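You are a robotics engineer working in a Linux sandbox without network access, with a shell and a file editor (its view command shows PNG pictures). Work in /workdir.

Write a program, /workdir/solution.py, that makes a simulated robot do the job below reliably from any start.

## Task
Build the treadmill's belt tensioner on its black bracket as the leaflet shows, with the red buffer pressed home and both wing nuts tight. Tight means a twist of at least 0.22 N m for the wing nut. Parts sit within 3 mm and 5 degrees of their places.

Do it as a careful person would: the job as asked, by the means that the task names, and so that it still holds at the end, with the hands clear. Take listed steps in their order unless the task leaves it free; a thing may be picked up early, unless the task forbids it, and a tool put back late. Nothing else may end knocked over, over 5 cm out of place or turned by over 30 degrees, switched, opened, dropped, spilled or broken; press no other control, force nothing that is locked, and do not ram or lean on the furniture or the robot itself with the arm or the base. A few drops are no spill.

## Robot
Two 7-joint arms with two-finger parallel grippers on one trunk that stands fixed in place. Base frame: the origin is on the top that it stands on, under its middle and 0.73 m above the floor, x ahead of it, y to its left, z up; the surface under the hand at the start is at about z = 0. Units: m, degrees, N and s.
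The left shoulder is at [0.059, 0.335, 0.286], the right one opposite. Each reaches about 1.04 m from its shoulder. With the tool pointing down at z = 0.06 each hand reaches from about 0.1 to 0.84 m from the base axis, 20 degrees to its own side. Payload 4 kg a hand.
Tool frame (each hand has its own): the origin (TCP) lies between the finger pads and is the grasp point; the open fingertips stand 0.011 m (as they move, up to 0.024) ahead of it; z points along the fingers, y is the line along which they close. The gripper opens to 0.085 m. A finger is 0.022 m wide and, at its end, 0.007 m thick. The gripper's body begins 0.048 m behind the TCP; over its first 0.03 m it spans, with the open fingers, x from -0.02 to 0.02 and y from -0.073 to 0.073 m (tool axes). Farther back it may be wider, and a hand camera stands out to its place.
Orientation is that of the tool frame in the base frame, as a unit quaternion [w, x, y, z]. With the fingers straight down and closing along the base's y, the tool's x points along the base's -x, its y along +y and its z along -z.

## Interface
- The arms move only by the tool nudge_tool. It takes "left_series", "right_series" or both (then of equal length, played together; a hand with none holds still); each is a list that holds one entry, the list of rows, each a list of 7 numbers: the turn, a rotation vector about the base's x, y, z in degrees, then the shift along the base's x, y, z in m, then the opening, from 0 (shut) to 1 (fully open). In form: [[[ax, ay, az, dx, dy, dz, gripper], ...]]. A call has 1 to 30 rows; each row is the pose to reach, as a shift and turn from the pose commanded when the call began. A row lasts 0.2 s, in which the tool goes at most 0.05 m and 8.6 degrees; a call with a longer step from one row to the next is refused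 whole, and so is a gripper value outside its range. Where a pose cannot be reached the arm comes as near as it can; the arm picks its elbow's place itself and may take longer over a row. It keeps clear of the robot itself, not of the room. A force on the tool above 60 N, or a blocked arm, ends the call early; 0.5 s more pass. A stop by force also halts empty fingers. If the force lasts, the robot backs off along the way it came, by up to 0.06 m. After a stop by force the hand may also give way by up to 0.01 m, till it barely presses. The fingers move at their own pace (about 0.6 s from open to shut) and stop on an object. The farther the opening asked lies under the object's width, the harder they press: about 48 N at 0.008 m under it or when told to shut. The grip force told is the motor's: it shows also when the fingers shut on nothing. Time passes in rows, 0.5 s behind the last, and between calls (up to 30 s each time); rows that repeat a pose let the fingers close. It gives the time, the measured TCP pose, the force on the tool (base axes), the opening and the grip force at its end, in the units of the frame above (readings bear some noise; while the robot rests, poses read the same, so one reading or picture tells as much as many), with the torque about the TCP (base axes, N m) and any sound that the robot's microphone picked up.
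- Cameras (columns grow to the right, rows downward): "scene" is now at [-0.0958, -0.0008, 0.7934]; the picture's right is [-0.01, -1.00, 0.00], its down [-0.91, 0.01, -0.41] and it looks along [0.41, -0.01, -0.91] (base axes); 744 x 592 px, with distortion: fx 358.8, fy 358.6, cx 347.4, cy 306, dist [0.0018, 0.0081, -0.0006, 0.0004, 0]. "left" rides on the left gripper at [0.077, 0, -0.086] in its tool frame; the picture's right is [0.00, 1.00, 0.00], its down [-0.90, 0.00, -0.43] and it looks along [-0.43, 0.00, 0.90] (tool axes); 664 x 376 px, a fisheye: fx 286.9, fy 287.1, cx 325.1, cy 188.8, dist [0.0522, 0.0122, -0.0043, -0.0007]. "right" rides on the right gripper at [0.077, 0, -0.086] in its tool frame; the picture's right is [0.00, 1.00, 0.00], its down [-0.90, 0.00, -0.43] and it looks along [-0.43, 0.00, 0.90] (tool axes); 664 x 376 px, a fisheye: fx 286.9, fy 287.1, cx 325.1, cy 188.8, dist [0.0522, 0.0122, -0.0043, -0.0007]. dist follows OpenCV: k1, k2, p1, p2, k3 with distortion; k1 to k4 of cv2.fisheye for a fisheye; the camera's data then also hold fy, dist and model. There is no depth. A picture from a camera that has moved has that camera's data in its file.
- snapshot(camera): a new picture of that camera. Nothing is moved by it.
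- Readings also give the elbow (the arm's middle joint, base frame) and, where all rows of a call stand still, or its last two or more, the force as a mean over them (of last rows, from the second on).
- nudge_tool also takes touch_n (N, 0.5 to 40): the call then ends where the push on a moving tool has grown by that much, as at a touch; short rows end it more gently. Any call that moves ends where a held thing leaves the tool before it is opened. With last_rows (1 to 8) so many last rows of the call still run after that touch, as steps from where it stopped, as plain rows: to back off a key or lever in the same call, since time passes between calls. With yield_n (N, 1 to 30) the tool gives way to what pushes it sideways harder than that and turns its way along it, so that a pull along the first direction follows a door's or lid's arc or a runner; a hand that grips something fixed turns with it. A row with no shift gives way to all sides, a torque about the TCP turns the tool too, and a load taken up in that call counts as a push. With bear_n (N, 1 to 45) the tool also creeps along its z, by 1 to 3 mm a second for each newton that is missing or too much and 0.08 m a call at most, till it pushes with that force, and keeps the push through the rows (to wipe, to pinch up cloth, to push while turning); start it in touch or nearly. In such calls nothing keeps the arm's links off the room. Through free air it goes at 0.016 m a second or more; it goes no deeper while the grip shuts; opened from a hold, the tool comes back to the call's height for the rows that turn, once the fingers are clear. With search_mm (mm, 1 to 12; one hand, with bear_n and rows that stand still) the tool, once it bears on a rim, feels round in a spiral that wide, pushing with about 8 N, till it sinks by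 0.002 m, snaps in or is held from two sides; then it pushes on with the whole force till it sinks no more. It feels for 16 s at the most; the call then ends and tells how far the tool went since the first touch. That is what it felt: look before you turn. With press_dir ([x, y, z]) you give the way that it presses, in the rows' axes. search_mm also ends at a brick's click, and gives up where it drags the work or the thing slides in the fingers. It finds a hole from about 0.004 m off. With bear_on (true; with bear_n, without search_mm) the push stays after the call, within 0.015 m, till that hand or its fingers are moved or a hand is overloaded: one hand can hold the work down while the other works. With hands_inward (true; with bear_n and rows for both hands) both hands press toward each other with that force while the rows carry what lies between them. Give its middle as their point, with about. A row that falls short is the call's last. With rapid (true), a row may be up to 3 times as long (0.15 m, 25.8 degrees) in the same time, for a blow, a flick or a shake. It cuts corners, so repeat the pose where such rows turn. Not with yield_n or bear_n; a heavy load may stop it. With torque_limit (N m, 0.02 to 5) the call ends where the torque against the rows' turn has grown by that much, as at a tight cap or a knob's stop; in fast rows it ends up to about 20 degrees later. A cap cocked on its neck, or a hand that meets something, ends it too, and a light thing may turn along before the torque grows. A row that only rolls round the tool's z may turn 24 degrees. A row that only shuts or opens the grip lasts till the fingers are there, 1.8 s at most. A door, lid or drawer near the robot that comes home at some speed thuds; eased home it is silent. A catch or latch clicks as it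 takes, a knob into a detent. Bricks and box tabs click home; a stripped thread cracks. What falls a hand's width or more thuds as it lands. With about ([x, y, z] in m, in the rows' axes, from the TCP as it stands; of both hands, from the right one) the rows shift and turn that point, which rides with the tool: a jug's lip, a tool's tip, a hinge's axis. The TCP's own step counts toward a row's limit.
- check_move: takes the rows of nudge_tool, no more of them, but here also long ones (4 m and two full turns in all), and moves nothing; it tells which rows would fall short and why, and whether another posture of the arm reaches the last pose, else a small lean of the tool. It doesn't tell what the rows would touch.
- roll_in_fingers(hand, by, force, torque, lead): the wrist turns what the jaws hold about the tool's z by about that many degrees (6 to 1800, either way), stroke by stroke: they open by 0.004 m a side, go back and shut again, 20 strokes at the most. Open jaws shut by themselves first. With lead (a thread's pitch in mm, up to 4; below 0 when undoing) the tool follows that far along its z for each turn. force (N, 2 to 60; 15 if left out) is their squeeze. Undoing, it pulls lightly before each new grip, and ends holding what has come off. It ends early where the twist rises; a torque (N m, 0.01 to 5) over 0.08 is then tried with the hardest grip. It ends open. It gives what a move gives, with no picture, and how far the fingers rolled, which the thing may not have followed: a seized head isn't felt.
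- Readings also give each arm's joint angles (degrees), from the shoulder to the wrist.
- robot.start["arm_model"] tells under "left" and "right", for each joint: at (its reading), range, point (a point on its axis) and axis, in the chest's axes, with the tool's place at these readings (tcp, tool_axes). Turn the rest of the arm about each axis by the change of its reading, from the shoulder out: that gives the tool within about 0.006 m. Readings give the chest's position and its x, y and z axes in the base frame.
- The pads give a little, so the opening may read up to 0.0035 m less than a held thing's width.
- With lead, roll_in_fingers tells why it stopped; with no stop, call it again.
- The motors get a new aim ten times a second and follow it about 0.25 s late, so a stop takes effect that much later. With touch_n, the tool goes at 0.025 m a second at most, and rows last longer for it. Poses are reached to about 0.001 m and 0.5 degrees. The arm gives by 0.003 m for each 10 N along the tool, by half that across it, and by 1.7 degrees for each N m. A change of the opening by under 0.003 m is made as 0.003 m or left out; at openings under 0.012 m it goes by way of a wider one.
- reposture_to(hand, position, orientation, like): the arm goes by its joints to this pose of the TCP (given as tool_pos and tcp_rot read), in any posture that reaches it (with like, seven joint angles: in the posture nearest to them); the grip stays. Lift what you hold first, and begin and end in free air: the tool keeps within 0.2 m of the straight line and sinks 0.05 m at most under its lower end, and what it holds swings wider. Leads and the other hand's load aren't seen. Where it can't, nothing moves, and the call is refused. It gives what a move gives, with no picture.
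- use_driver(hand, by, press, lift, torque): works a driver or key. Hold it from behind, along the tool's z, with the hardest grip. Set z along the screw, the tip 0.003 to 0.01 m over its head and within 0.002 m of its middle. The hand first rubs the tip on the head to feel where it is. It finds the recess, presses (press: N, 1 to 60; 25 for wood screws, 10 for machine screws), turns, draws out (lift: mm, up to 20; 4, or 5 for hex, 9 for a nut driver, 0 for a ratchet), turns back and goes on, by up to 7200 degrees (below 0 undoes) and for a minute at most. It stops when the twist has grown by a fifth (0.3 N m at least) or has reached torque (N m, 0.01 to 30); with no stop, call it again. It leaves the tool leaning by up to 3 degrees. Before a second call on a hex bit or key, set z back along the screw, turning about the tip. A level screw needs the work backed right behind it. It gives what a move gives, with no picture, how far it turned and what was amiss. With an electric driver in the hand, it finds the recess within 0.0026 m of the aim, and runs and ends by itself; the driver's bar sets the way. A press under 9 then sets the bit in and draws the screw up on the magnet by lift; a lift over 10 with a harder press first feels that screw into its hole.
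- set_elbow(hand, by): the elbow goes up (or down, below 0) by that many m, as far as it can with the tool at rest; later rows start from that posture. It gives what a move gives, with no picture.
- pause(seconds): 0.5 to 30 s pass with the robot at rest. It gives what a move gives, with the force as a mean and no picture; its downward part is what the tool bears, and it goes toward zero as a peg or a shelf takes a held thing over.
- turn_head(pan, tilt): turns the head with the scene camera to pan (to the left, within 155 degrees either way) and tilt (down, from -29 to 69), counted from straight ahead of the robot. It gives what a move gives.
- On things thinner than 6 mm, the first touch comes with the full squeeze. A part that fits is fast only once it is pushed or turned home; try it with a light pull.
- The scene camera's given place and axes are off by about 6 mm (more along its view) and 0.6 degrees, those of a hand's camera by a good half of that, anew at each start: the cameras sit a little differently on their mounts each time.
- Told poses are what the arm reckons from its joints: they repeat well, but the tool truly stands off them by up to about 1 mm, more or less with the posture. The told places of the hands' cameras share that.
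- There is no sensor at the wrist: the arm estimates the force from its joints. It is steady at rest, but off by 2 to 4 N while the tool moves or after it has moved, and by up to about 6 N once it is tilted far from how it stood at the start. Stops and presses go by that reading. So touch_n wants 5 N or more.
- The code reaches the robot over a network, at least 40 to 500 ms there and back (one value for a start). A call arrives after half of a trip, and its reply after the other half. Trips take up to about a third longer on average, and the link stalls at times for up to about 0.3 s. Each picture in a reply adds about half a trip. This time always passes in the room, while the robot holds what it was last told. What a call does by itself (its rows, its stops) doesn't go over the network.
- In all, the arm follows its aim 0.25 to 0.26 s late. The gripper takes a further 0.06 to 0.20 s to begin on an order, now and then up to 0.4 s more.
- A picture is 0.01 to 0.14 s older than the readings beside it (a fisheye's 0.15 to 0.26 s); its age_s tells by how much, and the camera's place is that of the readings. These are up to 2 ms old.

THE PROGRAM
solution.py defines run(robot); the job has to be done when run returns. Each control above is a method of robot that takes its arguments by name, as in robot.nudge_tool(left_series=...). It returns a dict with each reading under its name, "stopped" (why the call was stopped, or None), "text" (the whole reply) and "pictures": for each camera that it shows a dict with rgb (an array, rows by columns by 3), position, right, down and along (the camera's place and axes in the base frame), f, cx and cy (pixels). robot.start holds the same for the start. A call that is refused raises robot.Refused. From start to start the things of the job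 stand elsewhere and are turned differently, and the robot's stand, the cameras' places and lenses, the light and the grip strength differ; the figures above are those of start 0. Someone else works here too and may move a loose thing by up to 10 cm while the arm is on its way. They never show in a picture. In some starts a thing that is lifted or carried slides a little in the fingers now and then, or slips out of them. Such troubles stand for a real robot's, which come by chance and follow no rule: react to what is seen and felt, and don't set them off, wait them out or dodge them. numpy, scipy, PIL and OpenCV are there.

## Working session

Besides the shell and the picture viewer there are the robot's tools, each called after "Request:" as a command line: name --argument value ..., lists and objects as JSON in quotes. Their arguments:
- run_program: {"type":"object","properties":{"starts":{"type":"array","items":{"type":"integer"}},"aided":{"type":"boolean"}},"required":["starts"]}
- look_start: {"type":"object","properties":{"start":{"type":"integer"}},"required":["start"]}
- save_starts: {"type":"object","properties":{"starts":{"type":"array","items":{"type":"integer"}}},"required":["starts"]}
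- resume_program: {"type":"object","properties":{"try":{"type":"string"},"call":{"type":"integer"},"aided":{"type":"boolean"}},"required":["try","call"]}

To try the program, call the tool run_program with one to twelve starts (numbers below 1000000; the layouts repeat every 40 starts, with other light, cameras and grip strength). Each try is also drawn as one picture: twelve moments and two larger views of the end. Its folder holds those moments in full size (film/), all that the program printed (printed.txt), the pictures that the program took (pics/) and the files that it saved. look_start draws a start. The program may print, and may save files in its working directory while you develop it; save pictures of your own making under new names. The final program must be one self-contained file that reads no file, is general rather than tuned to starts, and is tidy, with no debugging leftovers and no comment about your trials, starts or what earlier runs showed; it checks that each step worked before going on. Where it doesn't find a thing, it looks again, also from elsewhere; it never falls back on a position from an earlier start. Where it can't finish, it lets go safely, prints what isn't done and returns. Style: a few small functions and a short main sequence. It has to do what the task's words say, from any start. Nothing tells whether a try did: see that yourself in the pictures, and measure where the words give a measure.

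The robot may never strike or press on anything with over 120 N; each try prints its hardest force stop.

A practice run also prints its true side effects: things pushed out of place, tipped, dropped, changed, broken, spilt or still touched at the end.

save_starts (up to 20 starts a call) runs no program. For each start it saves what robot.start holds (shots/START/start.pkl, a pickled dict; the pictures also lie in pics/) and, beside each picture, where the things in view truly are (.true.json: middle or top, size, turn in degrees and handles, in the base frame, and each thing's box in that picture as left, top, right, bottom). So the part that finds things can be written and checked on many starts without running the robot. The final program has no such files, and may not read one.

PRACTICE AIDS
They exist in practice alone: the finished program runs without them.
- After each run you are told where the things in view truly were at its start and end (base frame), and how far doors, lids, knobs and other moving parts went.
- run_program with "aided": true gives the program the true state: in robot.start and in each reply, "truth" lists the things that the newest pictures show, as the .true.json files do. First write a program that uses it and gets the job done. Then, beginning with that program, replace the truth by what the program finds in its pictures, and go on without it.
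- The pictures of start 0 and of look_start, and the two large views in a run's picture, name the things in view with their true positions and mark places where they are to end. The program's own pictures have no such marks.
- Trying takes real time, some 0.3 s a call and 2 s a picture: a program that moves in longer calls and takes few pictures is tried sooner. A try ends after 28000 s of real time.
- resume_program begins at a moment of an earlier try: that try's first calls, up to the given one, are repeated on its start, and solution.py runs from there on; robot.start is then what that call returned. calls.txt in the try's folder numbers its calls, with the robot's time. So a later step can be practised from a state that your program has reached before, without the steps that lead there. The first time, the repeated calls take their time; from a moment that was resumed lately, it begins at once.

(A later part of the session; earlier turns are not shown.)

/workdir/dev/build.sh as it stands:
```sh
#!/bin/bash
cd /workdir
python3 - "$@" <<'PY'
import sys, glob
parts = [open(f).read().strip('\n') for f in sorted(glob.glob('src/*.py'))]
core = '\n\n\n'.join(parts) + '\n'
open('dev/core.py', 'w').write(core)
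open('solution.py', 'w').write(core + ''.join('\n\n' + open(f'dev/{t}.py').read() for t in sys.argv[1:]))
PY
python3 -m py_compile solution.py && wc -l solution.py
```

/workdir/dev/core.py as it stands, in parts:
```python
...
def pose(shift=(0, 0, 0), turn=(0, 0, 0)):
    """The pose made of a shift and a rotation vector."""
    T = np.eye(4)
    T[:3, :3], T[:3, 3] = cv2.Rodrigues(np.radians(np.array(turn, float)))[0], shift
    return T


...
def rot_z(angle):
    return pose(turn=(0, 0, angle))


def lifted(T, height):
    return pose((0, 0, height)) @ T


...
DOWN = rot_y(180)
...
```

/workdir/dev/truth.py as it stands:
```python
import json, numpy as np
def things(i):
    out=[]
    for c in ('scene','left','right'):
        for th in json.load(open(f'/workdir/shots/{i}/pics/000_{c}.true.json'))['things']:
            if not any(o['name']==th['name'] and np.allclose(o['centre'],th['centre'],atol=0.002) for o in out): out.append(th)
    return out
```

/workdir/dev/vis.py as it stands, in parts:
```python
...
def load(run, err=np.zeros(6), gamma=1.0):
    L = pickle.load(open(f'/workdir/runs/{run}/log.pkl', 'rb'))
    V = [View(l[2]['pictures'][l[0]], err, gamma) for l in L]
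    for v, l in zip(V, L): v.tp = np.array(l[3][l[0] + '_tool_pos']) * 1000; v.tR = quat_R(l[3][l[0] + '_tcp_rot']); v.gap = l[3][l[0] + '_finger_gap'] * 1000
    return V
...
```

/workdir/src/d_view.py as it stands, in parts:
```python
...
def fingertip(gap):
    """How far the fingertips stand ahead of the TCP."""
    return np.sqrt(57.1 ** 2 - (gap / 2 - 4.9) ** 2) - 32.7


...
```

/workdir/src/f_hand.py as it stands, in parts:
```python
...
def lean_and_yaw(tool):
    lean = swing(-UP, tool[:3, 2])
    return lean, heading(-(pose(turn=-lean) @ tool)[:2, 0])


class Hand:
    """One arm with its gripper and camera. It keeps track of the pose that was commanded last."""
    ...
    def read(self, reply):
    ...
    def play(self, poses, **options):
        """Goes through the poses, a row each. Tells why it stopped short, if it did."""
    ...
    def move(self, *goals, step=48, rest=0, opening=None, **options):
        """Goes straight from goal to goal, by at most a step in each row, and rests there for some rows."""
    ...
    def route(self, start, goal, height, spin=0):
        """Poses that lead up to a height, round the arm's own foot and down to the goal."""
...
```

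View /workdir/start0/pics/000_scene.png

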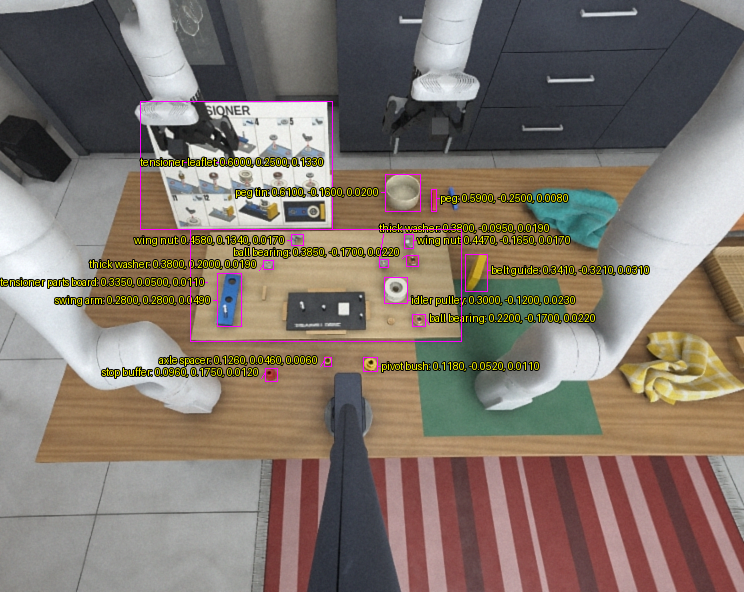

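```bash
cd /workdir; python3 -c "
import sys; sys.path.insert(0,'dev')
from truth import things
for s in (2,1,3,4,5,6):
  print('---',s)
  for k in things(s):
    if k['name'] in ('peg','peg tin'): continue
    if s!=2 and k['size'][0]>0.2 and 'board' not in k['name']: continue
    print(k['name'],k['centre'],k['yaw'],k['tilt'],{a:b for a,b in k.items() if a not in ('name','centre','size','yaw','tilt','box','foot_top_z')})
"; cat runs/007_start23/printed.txt | cut -c1-600
```

```text
--- 2
pivot bush [0.122, 0.01, 0.011] -103.0 0 {}
swing arm [0.302, 0.349, 0.046] -144.0 0 {}
thick washer [0.38, 0.2, 0.019] -90.0 0 {}
axle spacer [0.243, -0.11, 0.015] -101.0 0 {}
ball bearing [0.22, -0.17, 0.022] -90.0 0 {}
idler pulley [0.099, -0.138, 0.014] 43.0 0 {}
ball bearing [0.385, -0.17, 0.022] -90.0 0 {}
thick washer [0.38, -0.095, 0.019] -90.0 0 {}
belt guide [0.133, -0.242, 0.009] 35.0 90 {}
stop buffer [0.171, 0.284, 0.016] -107.0 37 {}
wing nut [0.37, 0.095, 0.019] -90.0 0 {}
wing nut [0.419, -0.023, 0.017] 178.0 90 {}
tensioner leaflet [0.6, 0.25, 0.133] -90.0 0 {}
tensioner parts board [0.335, 0.05, 0.011] -90.0 0 {}
--- 1
pivot bush [0.155, 0.209, 0.011] -116.0 0 {}
swing arm [0.268, 0.157, 0.05] 103.0 4 {}
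thick washer [0.38, 0.1, 0.019] -90.0 0 {}
axle spacer [0.17, -0.088, 0.006] -6.0 0 {}
ball bearing [0.22, -0.27, 0.022] -90.0 0 {}
idler pulley [0.087, -0.192, 0.014] 129.0 0 {}
ball bearing [0.385, -0.27, 0.022] -90.0 0 {}
thick washer [0.38, -0.195, 0.019] -90.0 0 {}
belt guide [0.262, -0.342, 0.04] 110.0 0 {}
stop buffer [0.2, 0.149, 0.021] -56.0 0 {}
wing nut [0.358, 0.065, 0.017] -177.0 90 {}
wing nut [0.35, -0.138, 0.017] 152.0 90 {}
tensioner parts board [0.335, -0.05, 0.011] -90.0 0 {}
tensioner bracket [0.25, -0.05, 0.035] -90.0 0 {}
--- 3
pivot bush [0.151, 0.088, 0.011] -5.0 0 {}
swing arm [0.259, 0.184, 0.051] 165.0 8 {}
thick washer [0.38, 0.05, 0.019] -90.0 0 {}
axle spacer [0.145, -0.155, 0.006] 11.0 0 {}
ball bearing [0.22, -0.32, 0.022] -90.0 0 {}
idler pulley [0.11, -0.05, 0.014] 141.0 0 {}
ball bearing [0.385, -0.32, 0.022] -90.0 0 {}
thick washer [0.38, -0.245, 0.019] -90.0 0 {}
belt guide [0.228, -0.418, 0.04] 48.0 0 {}
stop buffer [0.167, -0.219, 0.012] -11.0 0 {}
wing nut [0.362, -0.002, 0.017] -80.0 90 {}
wing nut [0.379, -0.407, 0.017] 98.0 90 {}
tensioner parts board [0.335, -0.1, 0.011] -90.0 0 {}
tensioner bracket [0.25, -0.1, 0.035] -90.0 0 {}
--- 4
pivot bush [0.261, 0.025, 0.02] 178.0 0 {}
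swing arm [0.25, 0.181, 0.044] 14.0 15 {}
thick washer [0.38, 0.0, 0.019] -90.0 0 {}
axle spacer [0.183, -0.303, 0.015] 46.0 0 {}
ball bearing [0.22, -0.37, 0.022] -90.0 0 {}
idler pulley [0.3, -0.32, 0.023] -90.0 0 {}
ball bearing [0.385, -0.37, 0.022] -90.0 0 {}
thick washer [0.38, -0.295, 0.019] -90.0 0 {}
belt guide [0.253, -0.445, 0.04] -72.0 0 {}
stop buffer [0.122, -0.142, 0.012] -55.0 0 {}
wing nut [0.402, -0.047, 0.017] 57.0 90 {}
wing nut [0.48, -0.193, 0.017] 33.0 90 {}
tensioner parts board [0.335, -0.15, 0.011] -90.0 0 {}
--- 5
pivot bush [0.151, 0.224, 0.011] 84.0 0 {}
swing arm [0.248, 0.106, 0.046] 77.0 0 {}
thick washer [0.38, 0.05, 0.019] -90.0 0 {}
axle spacer [0.288, -0.256, 0.015] -61.0 0 {}
ball bearing [0.22, -0.32, 0.022] -90.0 0 {}
idler pulley [0.106, -0.077, 0.014] -129.0 0 {}
ball bearing [0.385, -0.32, 0.022] -90.0 0 {}
thick washer [0.38, -0.245, 0.019] -90.0 0 {}
belt guide [0.182, -0.381, 0.04] -128.0 0 {}
stop buffer [0.078, 0.076, 0.012] -2.0 0 {}
wing nut [0.433, -0.003, 0.017] 58.0 90 {}
wing nut [0.457, -0.312, 0.017] 107.0 90 {}
--- 6
pivot bush [0.103, -0.006, 0.011] 49.0 0 {}
swing arm [0.159, 0.178, 0.046] 63.0 0 {}
thick washer [0.33, 0.15, 0.019] -90.0 0 {}
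axle spacer [0.088, -0.09, 0.006] 96.0 0 {}
ball bearing [0.17, -0.22, 0.022] -90.0 0 {}
idler pulley [0.25, -0.147, 0.023] 139.0 0 {}
ball bearing [0.335, -0.22, 0.022] -90.0 0 {}
thick washer [0.33, -0.145, 0.019] -90.0 0 {}
belt guide [0.265, -0.272, 0.04] 61.0 0 {}
stop buffer [0.052, 0.127, 0.012] 85.0 0 {}
wing nut [0.314, 0.228, 0.017] -20.0 90 {}
wing nut [0.429, -0.241, 0.017] 16.0 90 {}
off left 350 110
off left 190 110
```

```bash
cd /workdir; cat > dev/t_probe1.py <<'EOF'
import pickle, re
np.set_printoptions(suppress=True, precision=2, linewidth=170)
LOG = []
def say(tag, h):
    r = h.reply
    print(tag, 't', round(r['clock'], 1), h.pose[:3, 3], 'yaw', round(lean_and_yaw(h.pose)[1], 1), 'F', h.force, 'T', h.torque, 'gap', round(h.gap, 1), r[h.name + '_finger_force'], 'stop', r['stopped'], [l for l in r['text'].split('\n') if re.search('sound|heard|click|search|felt|sank', l)])
def at(x, y, z, yaw=180): return pose((x, y, z)) @ rot_z(yaw) @ DOWN
def snap(h, tag):
    h.move(h.aim, rest=1)
    p = h.robot.snapshot(camera=h.name)['pictures'][h.name]; LOG.append((tag, h.name, p, h.gap)); pickle.dump(LOG, open('log.pkl', 'wb'))
def pick(h, x, y, ztip, width, yaw, op=None):
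    op = op or width + 20
    T = at(x, y, ztip + fingertip(width), yaw)
    h.opening = op
    h.move(*h.route(h.aim, lifted(T, 60), 160), rest=1); snap(h, 'hover')
    h.move(T, step=15, rest=1); say('down', h)
    h.move(T, opening=0, rest=3); say('grip', h)
    h.move(lifted(T, 100), step=25); snap(h, 'held'); say('lift', h)
    return T
def put(h, x, y, ztop, zseat, yaw, force=10):
    h.move(*h.route(h.aim, at(x, y, ztop + 25, yaw), 160), rest=1); snap(h, 'over')
    h.move(at(x, y, ztop + 4, yaw), step=10, rest=1); say('above', h)
    h.move(at(x, y, zseat - 3, yaw), step=4, touch_n=7); say('touch', h)
    if h.pose[2, 3] > zseat + 3:
        h.play([h.aim] * 10, bear_n=force, search_mm=4); say('search', h); print(h.reply['text'][:300])
        h.move(lifted(h.aim, zseat - 3 - h.aim[2, 3]), step=4, touch_n=7); say('touch', h)
    snap(h, 'seated')
def leave(h, op):
    h.move(h.aim, opening=op, rest=2); say('open', h)
    h.move(lifted(h.aim, 70), step=25); snap(h, 'left')
def run(robot):
    L, R = Hand(robot, 'left'), Hand(robot, 'right')
    R.move(*R.route(R.aim, at(80, -640, 350, 120), 200))
    T = pick(L, 122, 10, 9, 18, 150); z = T[2, 3]
    put(L, 250, 105, z + 60, z + 17, 150); leave(L, 35)
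    T = pick(L, 302 + 47.5 * np.cos(np.radians(-144)) * 0.05, 349 + 47.5 * np.sin(np.radians(-144)) * 0.05, 11, 36, 216); z = T[2, 3] - 9
    put(L, 250, 55, z + 60, z + 25, 270); leave(L, 50)
    T = pick(L, 380, 200, 17.5, 25, 180); z = T[2, 3] - 17
    put(L, 250, 105, z + 60, z + 39, 180); leave(L, 35)
    T = pick(L, 370, 95, 11, 16, 90); z = T[2, 3] - 9
    L.move(*L.route(L.aim, at(250, 105, z + 85, 180), 160), rest=1); snap(L, 'over')
    L.move(at(250, 105, z + 40, 180), step=4, touch_n=7); say('touch', L); snap(L, 'on')
EOF
dev/build.sh t_probe1
```

```text
358 solution.py
```

Request:
run_program --starts '[2]'

```text
start 2: the program ran to its end; ended at 118 s after 77 calls; force stops 0; side effects: tn nut0 is still touched; picture: runs/008_start2/film.png
truly, at the start (base frame, m): pivot bush middle [0.122, 0.01, 0.011], turned -103.0 degrees; swing arm middle [0.302, 0.349, 0.046], turned -144.0 degrees; thick washer middle [0.38, 0.2, 0.019], turned -90.0 degrees; axle spacer middle [0.243, -0.11, 0.015], turned -101.0 degrees; ball bearing middle [0.22, -0.17, 0.022], turned -90.0 degrees; idler pulley middle [0.099, -0.138, 0.014], turned 43.0 degrees; ball bearing middle [0.385, -0.17, 0.022], turned -90.0 degrees; thick washer middle [0.38, -0.095, 0.019], turned -90.0 degrees; belt guide middle [0.133, -0.242, 0.009], turned 35.0 degrees; stop buffer middle [0.171, 0.284, 0.016], turned -107.0 degrees; wing nut middle [0.37, 0.095, 0.019], turned -90.0 degrees; wing nut middle [0.419, -0.023, 0.017], turned 178.0 degrees; tensioner leaflet middle [0.6, 0.25, 0.133], turned -90.0 degrees; peg tin middle [0.61, -0.16, 0.02], turned -90.0 degrees; peg middle [0.59, -0.25, 0.008], turned -6.0 degrees; tensioner parts board middle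 [0.335, 0.05, 0.011], turned -90.0 degrees
truly, at the end (base frame, m): pivot bush middle [0.25, 0.105, 0.028], turned -98.0 degrees; swing arm middle [0.251, 0.054, 0.067], turned -91.0 degrees; thick washer middle [0.25, 0.106, 0.048], turned -90.0 degrees; axle spacer middle [0.243, -0.11, 0.015], turned -101.0 degrees; ball bearing middle [0.22, -0.17, 0.022], turned -90.0 degrees; idler pulley middle [0.099, -0.138, 0.014], turned 43.0 degrees; ball bearing middle [0.385, -0.17, 0.022], turned -90.0 degrees; thick washer middle [0.38, -0.095, 0.019], turned -90.0 degrees; belt guide middle [0.133, -0.242, 0.009], turned 35.0 degrees; stop buffer middle [0.171, 0.284, 0.016], turned -108.0 degrees; wing nut middle [0.25, 0.105, 0.06], turned 0.0 degrees; wing nut middle [0.417, -0.023, 0.017], turned 178.0 degrees; tensioner bracket middle [0.25, 0.05, 0.035], turned -90.0 degrees; tensioner parts board middle [0.335, 0.05, 0.011], turned -90.0 degrees; serviette middle [0.09, -0.723, 0.017], its own corners [[0.093, -0.654, 0.003], [0.021, -0.71, 0.001], [0.07, -0.859, 0.001], [0.17, -0.72, 0.001]], 34% lying open; tensioner leaflet middle [0.6, 0.25, 0.133], turned -90.0 degrees
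the row's line, as far along as the tool got []
open t 63.5 [251.1  53.6  54.8] yaw -89.5 F [-1.2 -1.4 -0.9] T [ 0.29 -0.08 -0.12] gap 49.6 0.0 stop None []
down t 72.8 [379.9 199.9  41.4] yaw 179.9 F [-2.1 -1.3 -1.9] T [ 0.11 -0.34 -0.13] gap 44.8 0.1 stop None []
grip t 74.6 [379.9 199.8  41.6] yaw 179.8 F [-2.  -1.4 -1.6] T [ 0.1  -0.33 -0.13] gap 24.8 41.5 stop None []
lift t 77.3 [379.9 200.2 141.7] yaw 179.8 F [-1.9 -0.2 -1.7] T [-0.07 -0.1  -0.1 ] gap 24.8 41.4 stop None []
above t 82.9 [250.6 105.   87.8] yaw 180.0 F [-1.7 -0.5 -0.6] T [ 0.15 -0.25 -0.09] gap 24.8 41.5 stop None []
touch t 84.7 [250.  104.7  72.5] yaw 180.0 F [-2.5 -1.  -1. ] T [ 0.17 -0.33  0.06] gap 24.8 42.0 stop stopped in row 6 (left hand): the force on the tool changed by as much as was asked; the commanded pose now lies on the row's line, as far along as the tool got []
search t 90.6 [251.2 105.6  71.3] yaw 179.4 F [-1.6 -1.3 -1.1] T [ 0.06 -0.09  0.  ] gap 24.8 41.9 stop stopped in row 10 (left hand): it sank and bears again, or is held from two sides; the commanded pose is now the measured one ['stopped in row 10 (left hand): it sank and bears again, or is held from two sides; the commanded pose is now the measured one']
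clock: 90.6
left_tool_pos: [0.2512, 0.1056, 0.0713]
left_tcp_rot: [0.004, 1.0, -0.005, -0.003]
left_contact_force: [-1.6, -1.3, -1.1]
left_mean force: [-1.49, -0.08, 5.51]
left_wrist_torque: [0.06, -0.09, 0.0]
left_finger_gap: 0.0248
left_finger_force: 41.9
left_joint angles: [58.3, 24.0, 12.3, 133.
touch t 91.7 [251.1 105.8  71.5] yaw 179.5 F [-2.6  0.3 -0.8] T [ 0.06 -0.39 -0.15] gap 24.8 41.7 stop stopped in row 2 (left hand): the force on the tool changed by as much as was asked; the commanded pose now lies on the row's line, as far along as the tool got []
open t 94.4 [251.1 105.8  71.5] yaw 179.5 F [-2.4  0.1 -2.2] T [ 0.05 -0.39 -0.14] gap 34.8 0.2 stop None []
down t 103.7 [370.4  95.3  35.2] yaw 89.9 F [-2.2  0.8 -3.9] T [-0.03 -0.32  0.01] gap 34.8 0.1 stop None []
grip t 105.5 [370.4  95.3  35.2] yaw 89.8 F [-2.3  0.  -1.6] T [ 0.11 -0.21 -0.1 ] gap 15.9 41.6 stop None []
lift t 108.2 [369.9  95.1 135.3] yaw 89.8 F [-1.9 -1.3 -3. ] T [ 0.13 -0.29 -0.15] gap 15.9 42.0 stop None []
touch t 116.6 [250.1 105.4  76.3] yaw -179.9 F [-3.2 -2.4 -1.4] T [ 0.36 -0.34 -0.08] gap 15.9 42.0 stop stopped in row 11 (left hand): the force on the tool changed by as much as was asked; the commanded pose now lies on the row's line, as far along as the tool got []
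```

```bash
cd /workdir; cut -c1-170 runs/008_start2/printed.txt | head -30; cat > dev/sheet.py <<'EOF'
import sys, pickle, cv2, numpy as np
def sheet(run, out, idx=None, crop=(200, 100, 450, 376), s=1.5, cols=5, name='log.pkl'):
    L = pickle.load(open(f'/workdir/runs/{run}/{name}', 'rb'))
    ims = []
    for i, l in enumerate(L):
        if idx is not None and i not in idx: continue
        im = l[2]['rgb'][crop[1]:crop[3], crop[0]:crop[2], ::-1].copy()
        im = cv2.resize(im, None, fx=s, fy=s, interpolation=cv2.INTER_CUBIC)
        cv2.putText(im, f'{i} {l[0]}', (4, 16), 0, 0.55, (0, 255, 255), 1); ims.append(im)
    while len(ims) % cols: ims.append(0 * ims[0])
    cv2.imwrite(out, np.vstack([np.hstack(ims[i:i + cols]) for i in range(0, len(ims), cols)]))
if __name__ == '__main__':
    sheet(sys.argv[1], '/tmp/s.png', eval(sys.argv[2]) if len(sys.argv) > 2 else None, *(eval(a) for a in sys.argv[3:]))
EOF
python3 dev/sheet.py 008_start2 None "(200,100,450,376)" 1.3
```

```text
down t 16.2 [121.9  10.6  33.2] yaw 150.0 F [-2.9  0.  -0.8] T [ 0.09 -0.35 -0.09] gap 38.0 0.1 stop None []
grip t 18.1 [121.9  10.1  33. ] yaw 150.0 F [-1.5  0.5 -1.4] T [-0.07 -0.1  -0.08] gap 16.4 41.8 stop None []
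lift t 20.9 [121.9  10.1 133.2] yaw 150.0 F [-1.3 -1.2 -2.7] T [ 0.13 -0.11 -0.1 ] gap 16.4 41.7 stop None []
above t 26.3 [249.7 104.8  97.2] yaw 149.9 F [-1.5 -0.9 -2.3] T [ 0.24 -0.24 -0.11] gap 16.4 42.0 stop None []
touch t 29.8 [249.5 105.3  49.8] yaw 150.0 F [-2.4  0.5 -0.9] T [-0.04 -0.28 -0.09] gap 16.4 41.3 stop stopped in row 13 (left hand): the force on the tool changed by as 
open t 32.6 [250.3 104.4  50. ] yaw 149.9 F [-1.8  0.  -2.6] T [ 0.04 -0.26 -0.02] gap 34.8 0.1 stop None []
down t 42.1 [300.2 347.4  33.7] yaw -144.0 F [-0.9 -1.  -1.7] T [ 0.17 -0.07 -0.07] gap 56.0 0.0 stop None []
grip t 43.9 [300.1 347.5  33.8] yaw -143.9 F [-1.7 -0.6 -1.8] T [ 0.13 -0.32 -0.17] gap 36.0 42.4 stop None []
lift t 46.6 [300.3 347.6 134. ] yaw -143.9 F [-1.1  0.2 -4.3] T [-0.13 -0.2  -0.07] gap 36.0 41.7 stop None []
above t 53.4 [249.9  55.3  88.9] yaw -90.1 F [-2.2  0.4 -4.7] T [-0.04 -0.26  0.04] gap 36.0 41.5 stop None []
touch t 55.9 [250.4  54.7  61.6] yaw -90.0 F [-2.   1.4 -4. ] T [-0.05 -0.36  0.03] gap 36.0 41.9 stop stopped in row 9 (left hand): the force on the tool changed by as m
search t 59.6 [250.8  54.1  55. ] yaw -89.6 F [-1.6 -1.4 -2.7] T [ 0.24 -0.07 -0.05] gap 36.0 41.7 stop stopped in row 10 (left hand): it sank and bears again, or is held
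clock: 59.6
left_tool_pos: [0.2508, 0.0541, 0.055]
left_tcp_rot: [-0.022, 0.704, 0.709, 0.023]
left_contact_force: [-1.6, -1.4, -2.7]
left_mean force: [-1.48, -0.3, 4.14]
left_wrist_torque: [0.24, -0.07, -0.05]
left_finger_gap: 0.036
left_finger_force: 41.7
left_joint angles: [79.0, 33.0, 30.0, 124.
touch t 60.8 [251.1  53.6  54.8] yaw -89.5 F [-1.2 -1.4 -1.7] T [ 0.21 -0.06 -0.13] gap 36.0 41.5 stop stopped in row 3 (left hand): the force on the tool changed by as m
open t 63.5 [251.1  53.6  54.8] yaw -89.5 F [-1.2 -1.4 -0.9] T [ 0.29 -0.08 -0.12] gap 49.6 0.0 stop None []
down t 72.8 [379.9 199.9  41.4] yaw 179.9 F [-2.1 -1.3 -1.9] T [ 0.11 -0.34 -0.13] gap 44.8 0.1 stop None []
grip t 74.6 [379.9 199.8  41.6] yaw 179.8 F [-2.  -1.4 -1.6] T [ 0.1  -0.33 -0.13] gap 24.8 41.5 stop None []
lift t 77.3 [379.9 200.2 141.7] yaw 179.8 F [-1.9 -0.2 -1.7] T [-0.07 -0.1  -0.1 ] gap 24.8 41.4 stop None []
above t 82.9 [250.6 105.   87.8] yaw 180.0 F [-1.7 -0.5 -0.6] T [ 0.15 -0.25 -0.09] gap 24.8 41.5 stop None []
touch t 84.7 [250.  104.7  72.5] yaw 180.0 F [-2.5 -1.  -1. ] T [ 0.17 -0.33  0.06] gap 24.8 42.0 stop stopped in row 6 (left hand): the force on the tool changed by as m
search t 90.6 [251.2 105.6  71.3] yaw 179.4 F [-1.6 -1.3 -1.1] T [ 0.06 -0.09  0.  ] gap 24.8 41.9 stop stopped in row 10 (left hand): it sank and bears again, or is held
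clock: 90.6
```

View /tmp/s.png

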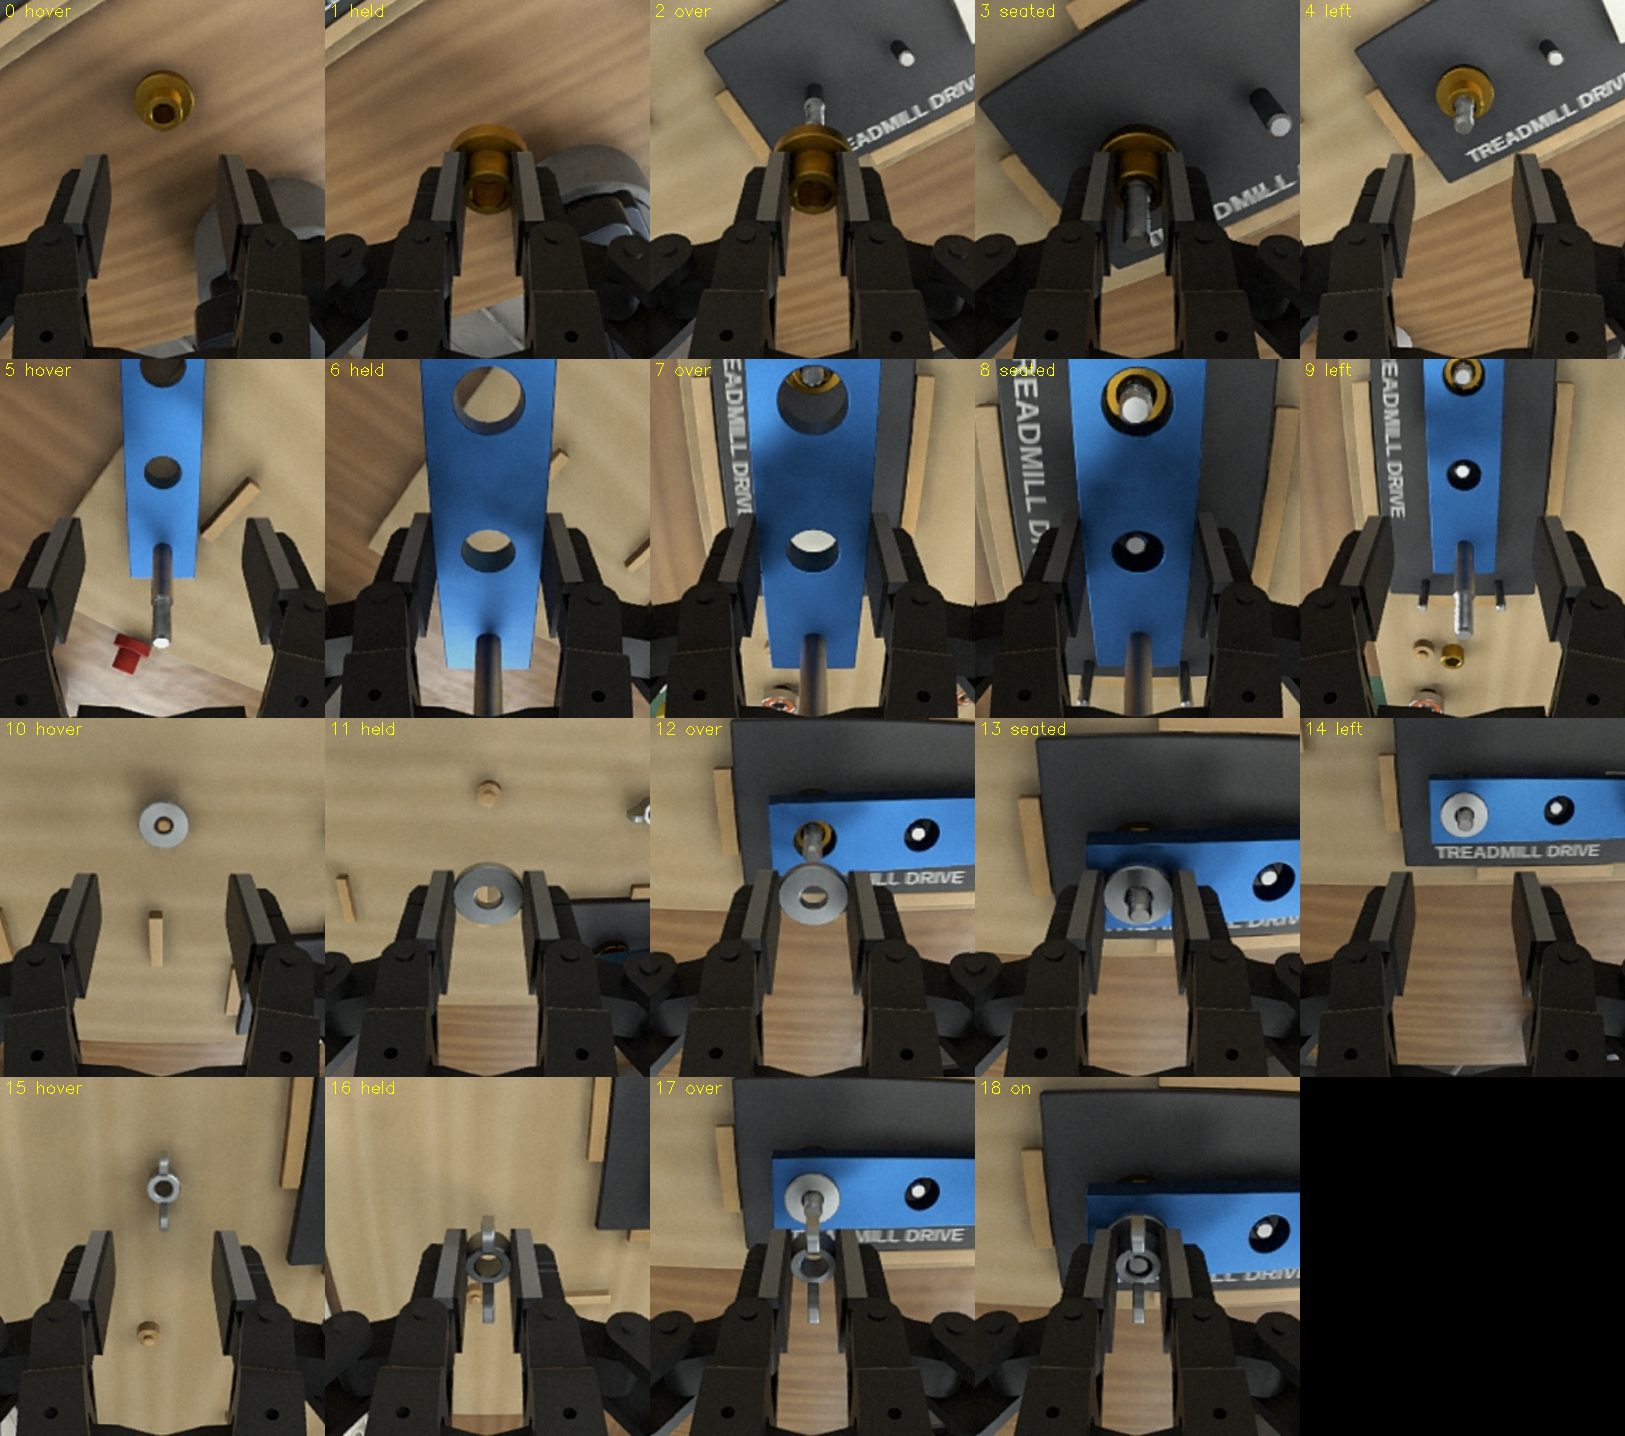

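```bash
cd /workdir; sed -n 20,45p runs/008_start2/calls.txt | cut -c1-100; python3 - <<'EOF'
import re
s = open('dev/t_probe1.py').read()
head = s[:s.index('def put(')]
open('dev/t_head.py', 'w').write(head + '''def put(h, x, y, ztop, zseat, yaw, ring=0.9):
    h.move(*h.route(h.aim, at(x, y, ztop + 25, yaw), 160), rest=1); snap(h, 'over')
    h.move(at(x, y, ztop + 4, yaw), step=10, rest=1); say('above', h)
    for dx, dy in [(0, 0)] + [(r * np.cos(a), r * np.sin(a)) for r in (ring, 2 * ring) for a in np.arange(0, 6.28, 1.05 * ring / r)]:
        h.move(at(x + dx, y + dy, h.aim[2, 3] + (2 if dx or dy else 0), yaw), rest=1)
        h.move(at(x + dx, y + dy, zseat - 3, yaw), step=2, touch_n=6); say(f'touch {dx:.1f} {dy:.1f}', h)
        if h.pose[2, 3] < zseat + 2: break
    snap(h, 'seated')
def leave(h, op):
    h.move(h.aim, opening=op, rest=2); say('open', h)
    h.move(lifted(h.aim, 70), step=25); snap(h, 'left')
''')
EOF
sed -i "s/r\['stopped'\], \[l for.*/(r['stopped'] or '')[:90], [l for l in r['text'].split('\\\\n') if re.search('sound|heard|click|crack|thud', l)])/" dev/t_head.py; grep -n stopped dev/t_head.py
cat > dev/t_p.py <<'EOF'
def run(robot):
    L = Hand(robot, 'left'); L.opening = 0
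    z = 24.7
    put(L, 250, 55, z + 60, z + 25, 270); leave(L, 50)
    T = pick(L, 380, 200, 17.5, 25, 180); z = T[2, 3] - 17
    put(L, 250, 105, z + 60, z + 39, 180); leave(L, 35)
    T = pick(L, 370, 95, 11, 16, 90); z = T[2, 3] - 9
    L.move(*L.route(L.aim, at(250, 105, z + 85, 180), 160), rest=1); snap(L, 'over')
    L.move(at(250, 105, z + 40, 180), step=4, touch_n=7); say('touch', L); snap(L, 'on'); print('nut bottom', L.pose[2, 3] - z)
EOF
dev/build.sh t_head t_p
```

```text
20 34.9 s nudge_tool
21 35.0 s snapshot
22 38.9 s nudge_tool
23 40.0 s nudge_tool
24 40.1 s snapshot
25 42.1 s nudge_tool
26 43.9 s nudge_tool
27 45.6 s nudge_tool
28 46.6 s nudge_tool
29 46.8 s snapshot
30 50.7 s nudge_tool
31 51.7 s nudge_tool
32 51.9 s snapshot
33 53.4 s nudge_tool
34 55.9 s nudge_tool
35 59.6 s nudge_tool
36 60.8 s nudge_tool
37 61.8 s nudge_tool
38 62.0 s snapshot
39 63.5 s nudge_tool
40 64.7 s nudge_tool
41 65.8 s nudge_tool
42 65.9 s snapshot
43 69.8 s nudge_tool
44 70.9 s nudge_tool
45 71.0 s snapshot
6:    print(tag, 't', round(r['clock'], 1), h.pose[:3, 3], 'yaw', round(lean_and_yaw(h.pose)[1], 1), 'F', h.force, 'T', h.torque, 'gap', round(h.gap, 1), r[h.name + '_finger_force'], 'stop', (r['stopped'] or '')[:90], [l for l in r['text'].split('\n') if re.search('sound|heard|click|crack|thud', l)])
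357 solution.py
```

Request:
resume_program --try "008_start2" --call 28

```text
start 2: the program ran to its end; ended at 198 s after 118 calls; force stops 0; side effects: tn nut0 is still touched; picture: runs/009_start2/film.png
truly, at the start (base frame, m): pivot bush middle [0.122, 0.01, 0.011], turned -103.0 degrees; swing arm middle [0.302, 0.349, 0.046], turned -144.0 degrees; thick washer middle [0.38, 0.2, 0.019], turned -90.0 degrees; axle spacer middle [0.243, -0.11, 0.015], turned -101.0 degrees; ball bearing middle [0.22, -0.17, 0.022], turned -90.0 degrees; idler pulley middle [0.099, -0.138, 0.014], turned 43.0 degrees; ball bearing middle [0.385, -0.17, 0.022], turned -90.0 degrees; thick washer middle [0.38, -0.095, 0.019], turned -90.0 degrees; belt guide middle [0.133, -0.242, 0.009], turned 35.0 degrees; stop buffer middle [0.171, 0.284, 0.016], turned -107.0 degrees; wing nut middle [0.37, 0.095, 0.019], turned -90.0 degrees; wing nut middle [0.419, -0.023, 0.017], turned 178.0 degrees; tensioner leaflet middle [0.6, 0.25, 0.133], turned -90.0 degrees; peg tin middle [0.61, -0.16, 0.02], turned -90.0 degrees; peg middle [0.59, -0.25, 0.008], turned -6.0 degrees; tensioner parts board middle [0.335, 0.05, 0.011], turned -90.0 degrees
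truly, at the end (base frame, m): pivot bush middle [0.249, 0.105, 0.028], turned -96.0 degrees; swing arm middle [0.25, 0.055, 0.066], turned -90.0 degrees; thick washer middle [0.25, 0.105, 0.047], turned -90.0 degrees; axle spacer middle [0.243, -0.11, 0.015], turned -101.0 degrees; ball bearing middle [0.22, -0.17, 0.022], turned -90.0 degrees; idler pulley middle [0.099, -0.138, 0.014], turned 43.0 degrees; ball bearing middle [0.385, -0.17, 0.022], turned -90.0 degrees; thick washer middle [0.38, -0.095, 0.019], turned -90.0 degrees; belt guide middle [0.133, -0.242, 0.009], turned 35.0 degrees; stop buffer middle [0.171, 0.284, 0.016], turned -109.0 degrees; wing nut middle [0.25, 0.104, 0.07], turned 0.0 degrees; wing nut middle [0.417, -0.023, 0.017], turned 178.0 degrees; tensioner bracket middle [0.25, 0.05, 0.035], turned -90.0 degrees; tensioner parts board middle [0.335, 0.05, 0.011], turned -90.0 degrees; serviette middle [0.09, -0.723, 0.017], its own corners [[0.093, -0.654, 0.003], [0.021, -0.71, 0.001], [0.07, -0.859, 0.001], [0.17, -0.72, 0.001]], 34% lying open; tensioner leaflet middle [0.6, 0.25, 0.133], turned -90.0 degrees
[251.5 105.6  69.9] yaw 179.9 F [-2.3 -0.9 -1. ] T [-0.03 -0.18  0.06] gap 24.8 41.6 stop stopped in row 4 (left hand): the force on the tool changed by as much as was asked; the c []
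touch -0.9 1.6 t 154.9 [249.8 106.1  69.9] yaw 179.9 F [-0.5 -2.3 -1. ] T [ 0.04 -0.3   0.  ] gap 24.8 42.4 stop stopped in row 4 (left hand): the force on the tool changed by as much as was asked; the c []
touch -1.6 0.9 t 157.4 [249.4 105.6  69.7] yaw -179.8 F [ 2.3 -2.3 -1.8] T [ 0.29 -0.01  0.07] gap 24.8 41.5 stop stopped in row 4 (left hand): the force on the tool changed by as much as was asked; the c []
touch -1.8 -0.0 t 159.8 [248.5 105.5  69.6] yaw -180.0 F [ 2.7 -0.1 -2. ] T [ 0.1  -0.16 -0.16] gap 24.8 42.4 stop stopped in row 4 (left hand): the force on the tool changed by as much as was asked; the c []
touch -1.5 -0.9 t 162.2 [248.3 105.8  69.7] yaw 179.9 F [ 1.2 -0.6 -1.7] T [ 0.29 -0.45  0.  ] gap 24.8 41.5 stop stopped in row 3 (left hand): the force on the tool changed by as much as was asked; the c []
touch -0.9 -1.6 t 164.7 [248.2 105.4  70.2] yaw -179.8 F [-1.  -0.4 -2.5] T [ 0.33 -0.18 -0.07] gap 24.8 41.7 stop stopped in row 4 (left hand): the force on the tool changed by as much as was asked; the c []
touch 0.0 -1.8 t 167.1 [249.2 104.5  69.6] yaw -180.0 F [-2.   1.9 -2.5] T [ 0.16 -0.1   0.01] gap 24.8 41.5 stop stopped in row 3 (left hand): the force on the tool changed by as much as was asked; the c []
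touch 0.9 -1.5 t 169.4 [249.9 104.9  69.7] yaw 180.0 F [-1.5 -0.8 -1.7] T [ 0.39 -0.19  0.01] gap 24.8 41.7 stop stopped in row 3 (left hand): the force on the tool changed by as much as was asked; the c []
touch 1.6 -0.9 t 171.7 [250.  104.8  69.6] yaw -180.0 F [-3.8  1.2 -1.2] T [-0.01 -0.1   0.  ] gap 24.8 42.5 stop stopped in row 3 (left hand): the force on the tool changed by as much as was asked; the c []
open t 174.9 [250.  104.8  69.6] yaw -180.0 F [-1.5 -1.4 -1.3] T [ 0.14 -0.19 -0.2 ] gap 34.8 0.0 stop  []
down t 184.3 [370.5  94.7  35.6] yaw 89.8 F [-1.3  0.2 -2.1] T [ 0.   -0.11 -0.01] gap 34.8 0.1 stop  []
grip t 186.2 [370.5  94.7  35.5] yaw 89.8 F [-1.6  0.3 -2. ] T [-0.02 -0.14 -0.01] gap 15.9 42.3 stop  []
lift t 188.8 [370.6  94.5 135. ] yaw 89.8 F [-1.1  0.3 -1.5] T [-0.11 -0.09 -0.05] gap 15.9 41.9 stop  []
touch t 196.6 [250.7 104.3  86.7] yaw 179.9 F [-1.4 -1.  -0.5] T [ 0.14 -0.12 -0.14] gap 15.9 41.8 stop stopped in row 8 (left hand): the force on the tool changed by as much as was asked; the c []
nut bottom 60.384212712617924
```

```bash
cd /workdir; cut -c1-125 runs/009_start2/printed.txt | head -28; python3 dev/sheet.py 009_start2 "[0,1,2]" "(200,40,450,316)" 2.2 3
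```

```text
above t 53.2 [249.9  54.9  88.3] yaw -90.1 F [-1.   0.7 -5. ] T [ 0.   -0.09  0.08] gap 36.0 41.8 stop  []
touch 0.0 0.0 t 58.3 [249.5  54.5  59.1] yaw -90.1 F [-2.3 -0.4 -2.9] T [ 0.15 -0.29 -0.11] gap 36.0 42.3 stop stopped in row
touch 0.9 0.0 t 60.7 [250.7  54.9  58.8] yaw -89.6 F [-2.5 -0.3 -2.9] T [-0.04 -0.2  -0.05] gap 36.0 41.6 stop stopped in row
touch 0.4 0.8 t 63.2 [250.2  55.2  59.2] yaw -90.2 F [-4.  -0.1 -4.5] T [-0.24 -0.27  0.04] gap 36.0 41.5 stop stopped in row
touch -0.5 0.8 t 65.7 [249.9  55.6  58.6] yaw -89.8 F [-2.  -1.3 -4.3] T [-0.12 -0.2  -0.06] gap 36.0 41.3 stop stopped in ro
touch -0.9 -0.0 t 68.2 [249.8  55.4  58.2] yaw -90.2 F [-2.4 -1.5 -4.5] T [ 0.11 -0.32 -0.04] gap 36.0 41.9 stop stopped in r
touch -0.4 -0.8 t 70.6 [249.7  54.7  58.1] yaw -90.0 F [-2.8  0.1 -3.1] T [ 0.14 -0.34 -0.02] gap 36.0 42.1 stop stopped in r
touch 0.5 -0.8 t 73.0 [250.4  54.3  57.8] yaw -89.8 F [-3.   0.1 -4.5] T [ 0.19 -0.36 -0.02] gap 36.0 41.9 stop stopped in ro
touch 1.8 0.0 t 75.5 [250.5  55.2  57.9] yaw -90.0 F [-2.8  0.8 -4.7] T [0.16 0.   0.04] gap 36.0 41.8 stop stopped in row 4 
touch 1.6 0.9 t 77.8 [251.1  55.3  57.6] yaw -89.8 F [-3.6 -3.1 -3.4] T [ 0.22 -0.09  0.03] gap 36.0 42.0 stop stopped in row
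touch 0.9 1.6 t 80.3 [251.4  55.6  57.6] yaw -90.0 F [-4.5 -2.3 -5.4] T [ 0.01 -0.11  0.15] gap 36.0 41.8 stop stopped in row
touch -0.0 1.8 t 82.8 [251.1  55.6  57.8] yaw -90.0 F [-2.1 -2.7 -3.2] T [ 0.08 -0.09 -0.02] gap 36.0 41.7 stop stopped in ro
touch -0.9 1.6 t 85.3 [250.6  56.5  57.1] yaw -90.3 F [-1.7 -0.5 -3.9] T [-0.04 -0.27 -0.1 ] gap 36.0 41.6 stop stopped in ro
touch -1.6 0.9 t 87.6 [249.9  55.9  57.4] yaw -90.3 F [ 0.5  1.  -4.1] T [ 0.13 -0.38 -0.14] gap 36.0 41.2 stop stopped in ro
touch -1.8 -0.0 t 90.0 [248.6  55.7  56.9] yaw -90.1 F [ 1.2 -0.4 -2.3] T [ 0.26 -0.26 -0.2 ] gap 36.0 41.8 stop stopped in r
touch -1.5 -0.9 t 92.4 [248.4  55.3  57.3] yaw -89.8 F [-1.6 -0.6 -4.4] T [ 0.14 -0.25 -0.11] gap 36.0 41.7 stop stopped in r
touch -0.9 -1.6 t 94.8 [248.9  54.6  56.6] yaw -89.8 F [-0.7  2.9 -3.5] T [ 0.12 -0.04 -0.21] gap 36.0 41.9 stop stopped in r
touch 0.0 -1.8 t 97.1 [248.8  54.2  57. ] yaw -90.0 F [-1.7 -0.4 -5.3] T [ 0.13 -0.23 -0.15] gap 36.0 41.9 stop stopped in ro
touch 0.9 -1.5 t 99.7 [249.5  54.4  56.7] yaw -89.8 F [-3.4  1.  -3.8] T [ 0.06 -0.1   0.11] gap 36.0 41.5 stop stopped in ro
touch 1.6 -0.9 t 102.0 [251.   54.8  57.2] yaw -89.8 F [-3.2 -0.4 -4.3] T [ 0.22 -0.25  0.01] gap 36.0 41.4 stop stopped in r
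open t 104.7 [251.   54.8  57.2] yaw -90.0 F [-2.5 -1.6 -2.1] T [ 0.22 -0.19  0.  ] gap 49.6 0.1 stop  []
down t 114.0 [379.9 200.1  41. ] yaw -179.9 F [-2.4 -2.  -2.5] T [ 0.41 -0.23 -0.1 ] gap 44.8 0.2 stop  []
grip t 115.9 [380.  200.   41.2] yaw -179.9 F [-2.2 -2.1 -2.3] T [ 0.4  -0.22 -0.1 ] gap 24.8 41.6 stop  []
lift t 118.6 [379.9 199.9 141.5] yaw -179.9 F [-2.1 -1.2 -3.3] T [ 0.24 -0.19  0.  ] gap 24.8 41.8 stop  []
above t 124.2 [250.  105.6  87.8] yaw 179.7 F [-1.3  0.5 -3.7] T [-0.13  0.01 -0.08] gap 24.8 41.9 stop  []
touch 0.0 0.0 t 128.2 [250.4 105.5  70.5] yaw 179.7 F [-0.9 -0.3 -3.3] T [ 0.08  0.06 -0.03] gap 24.8 42.2 stop stopped in ro
touch 0.9 0.0 t 130.7 [251.  104.5  70.3] yaw -179.8 F [-1.2 -1.5 -2.2] T [ 0.09 -0.17 -0.04] gap 24.8 41.9 stop stopped in r
touch 0.4 0.8 t 133.0 [250.2 105.   70.2] yaw -179.8 F [-2.2 -1.1 -1. ] T [ 0.14 -0.16 -0.11] gap 24.8 41.9 stop stopped in r
```

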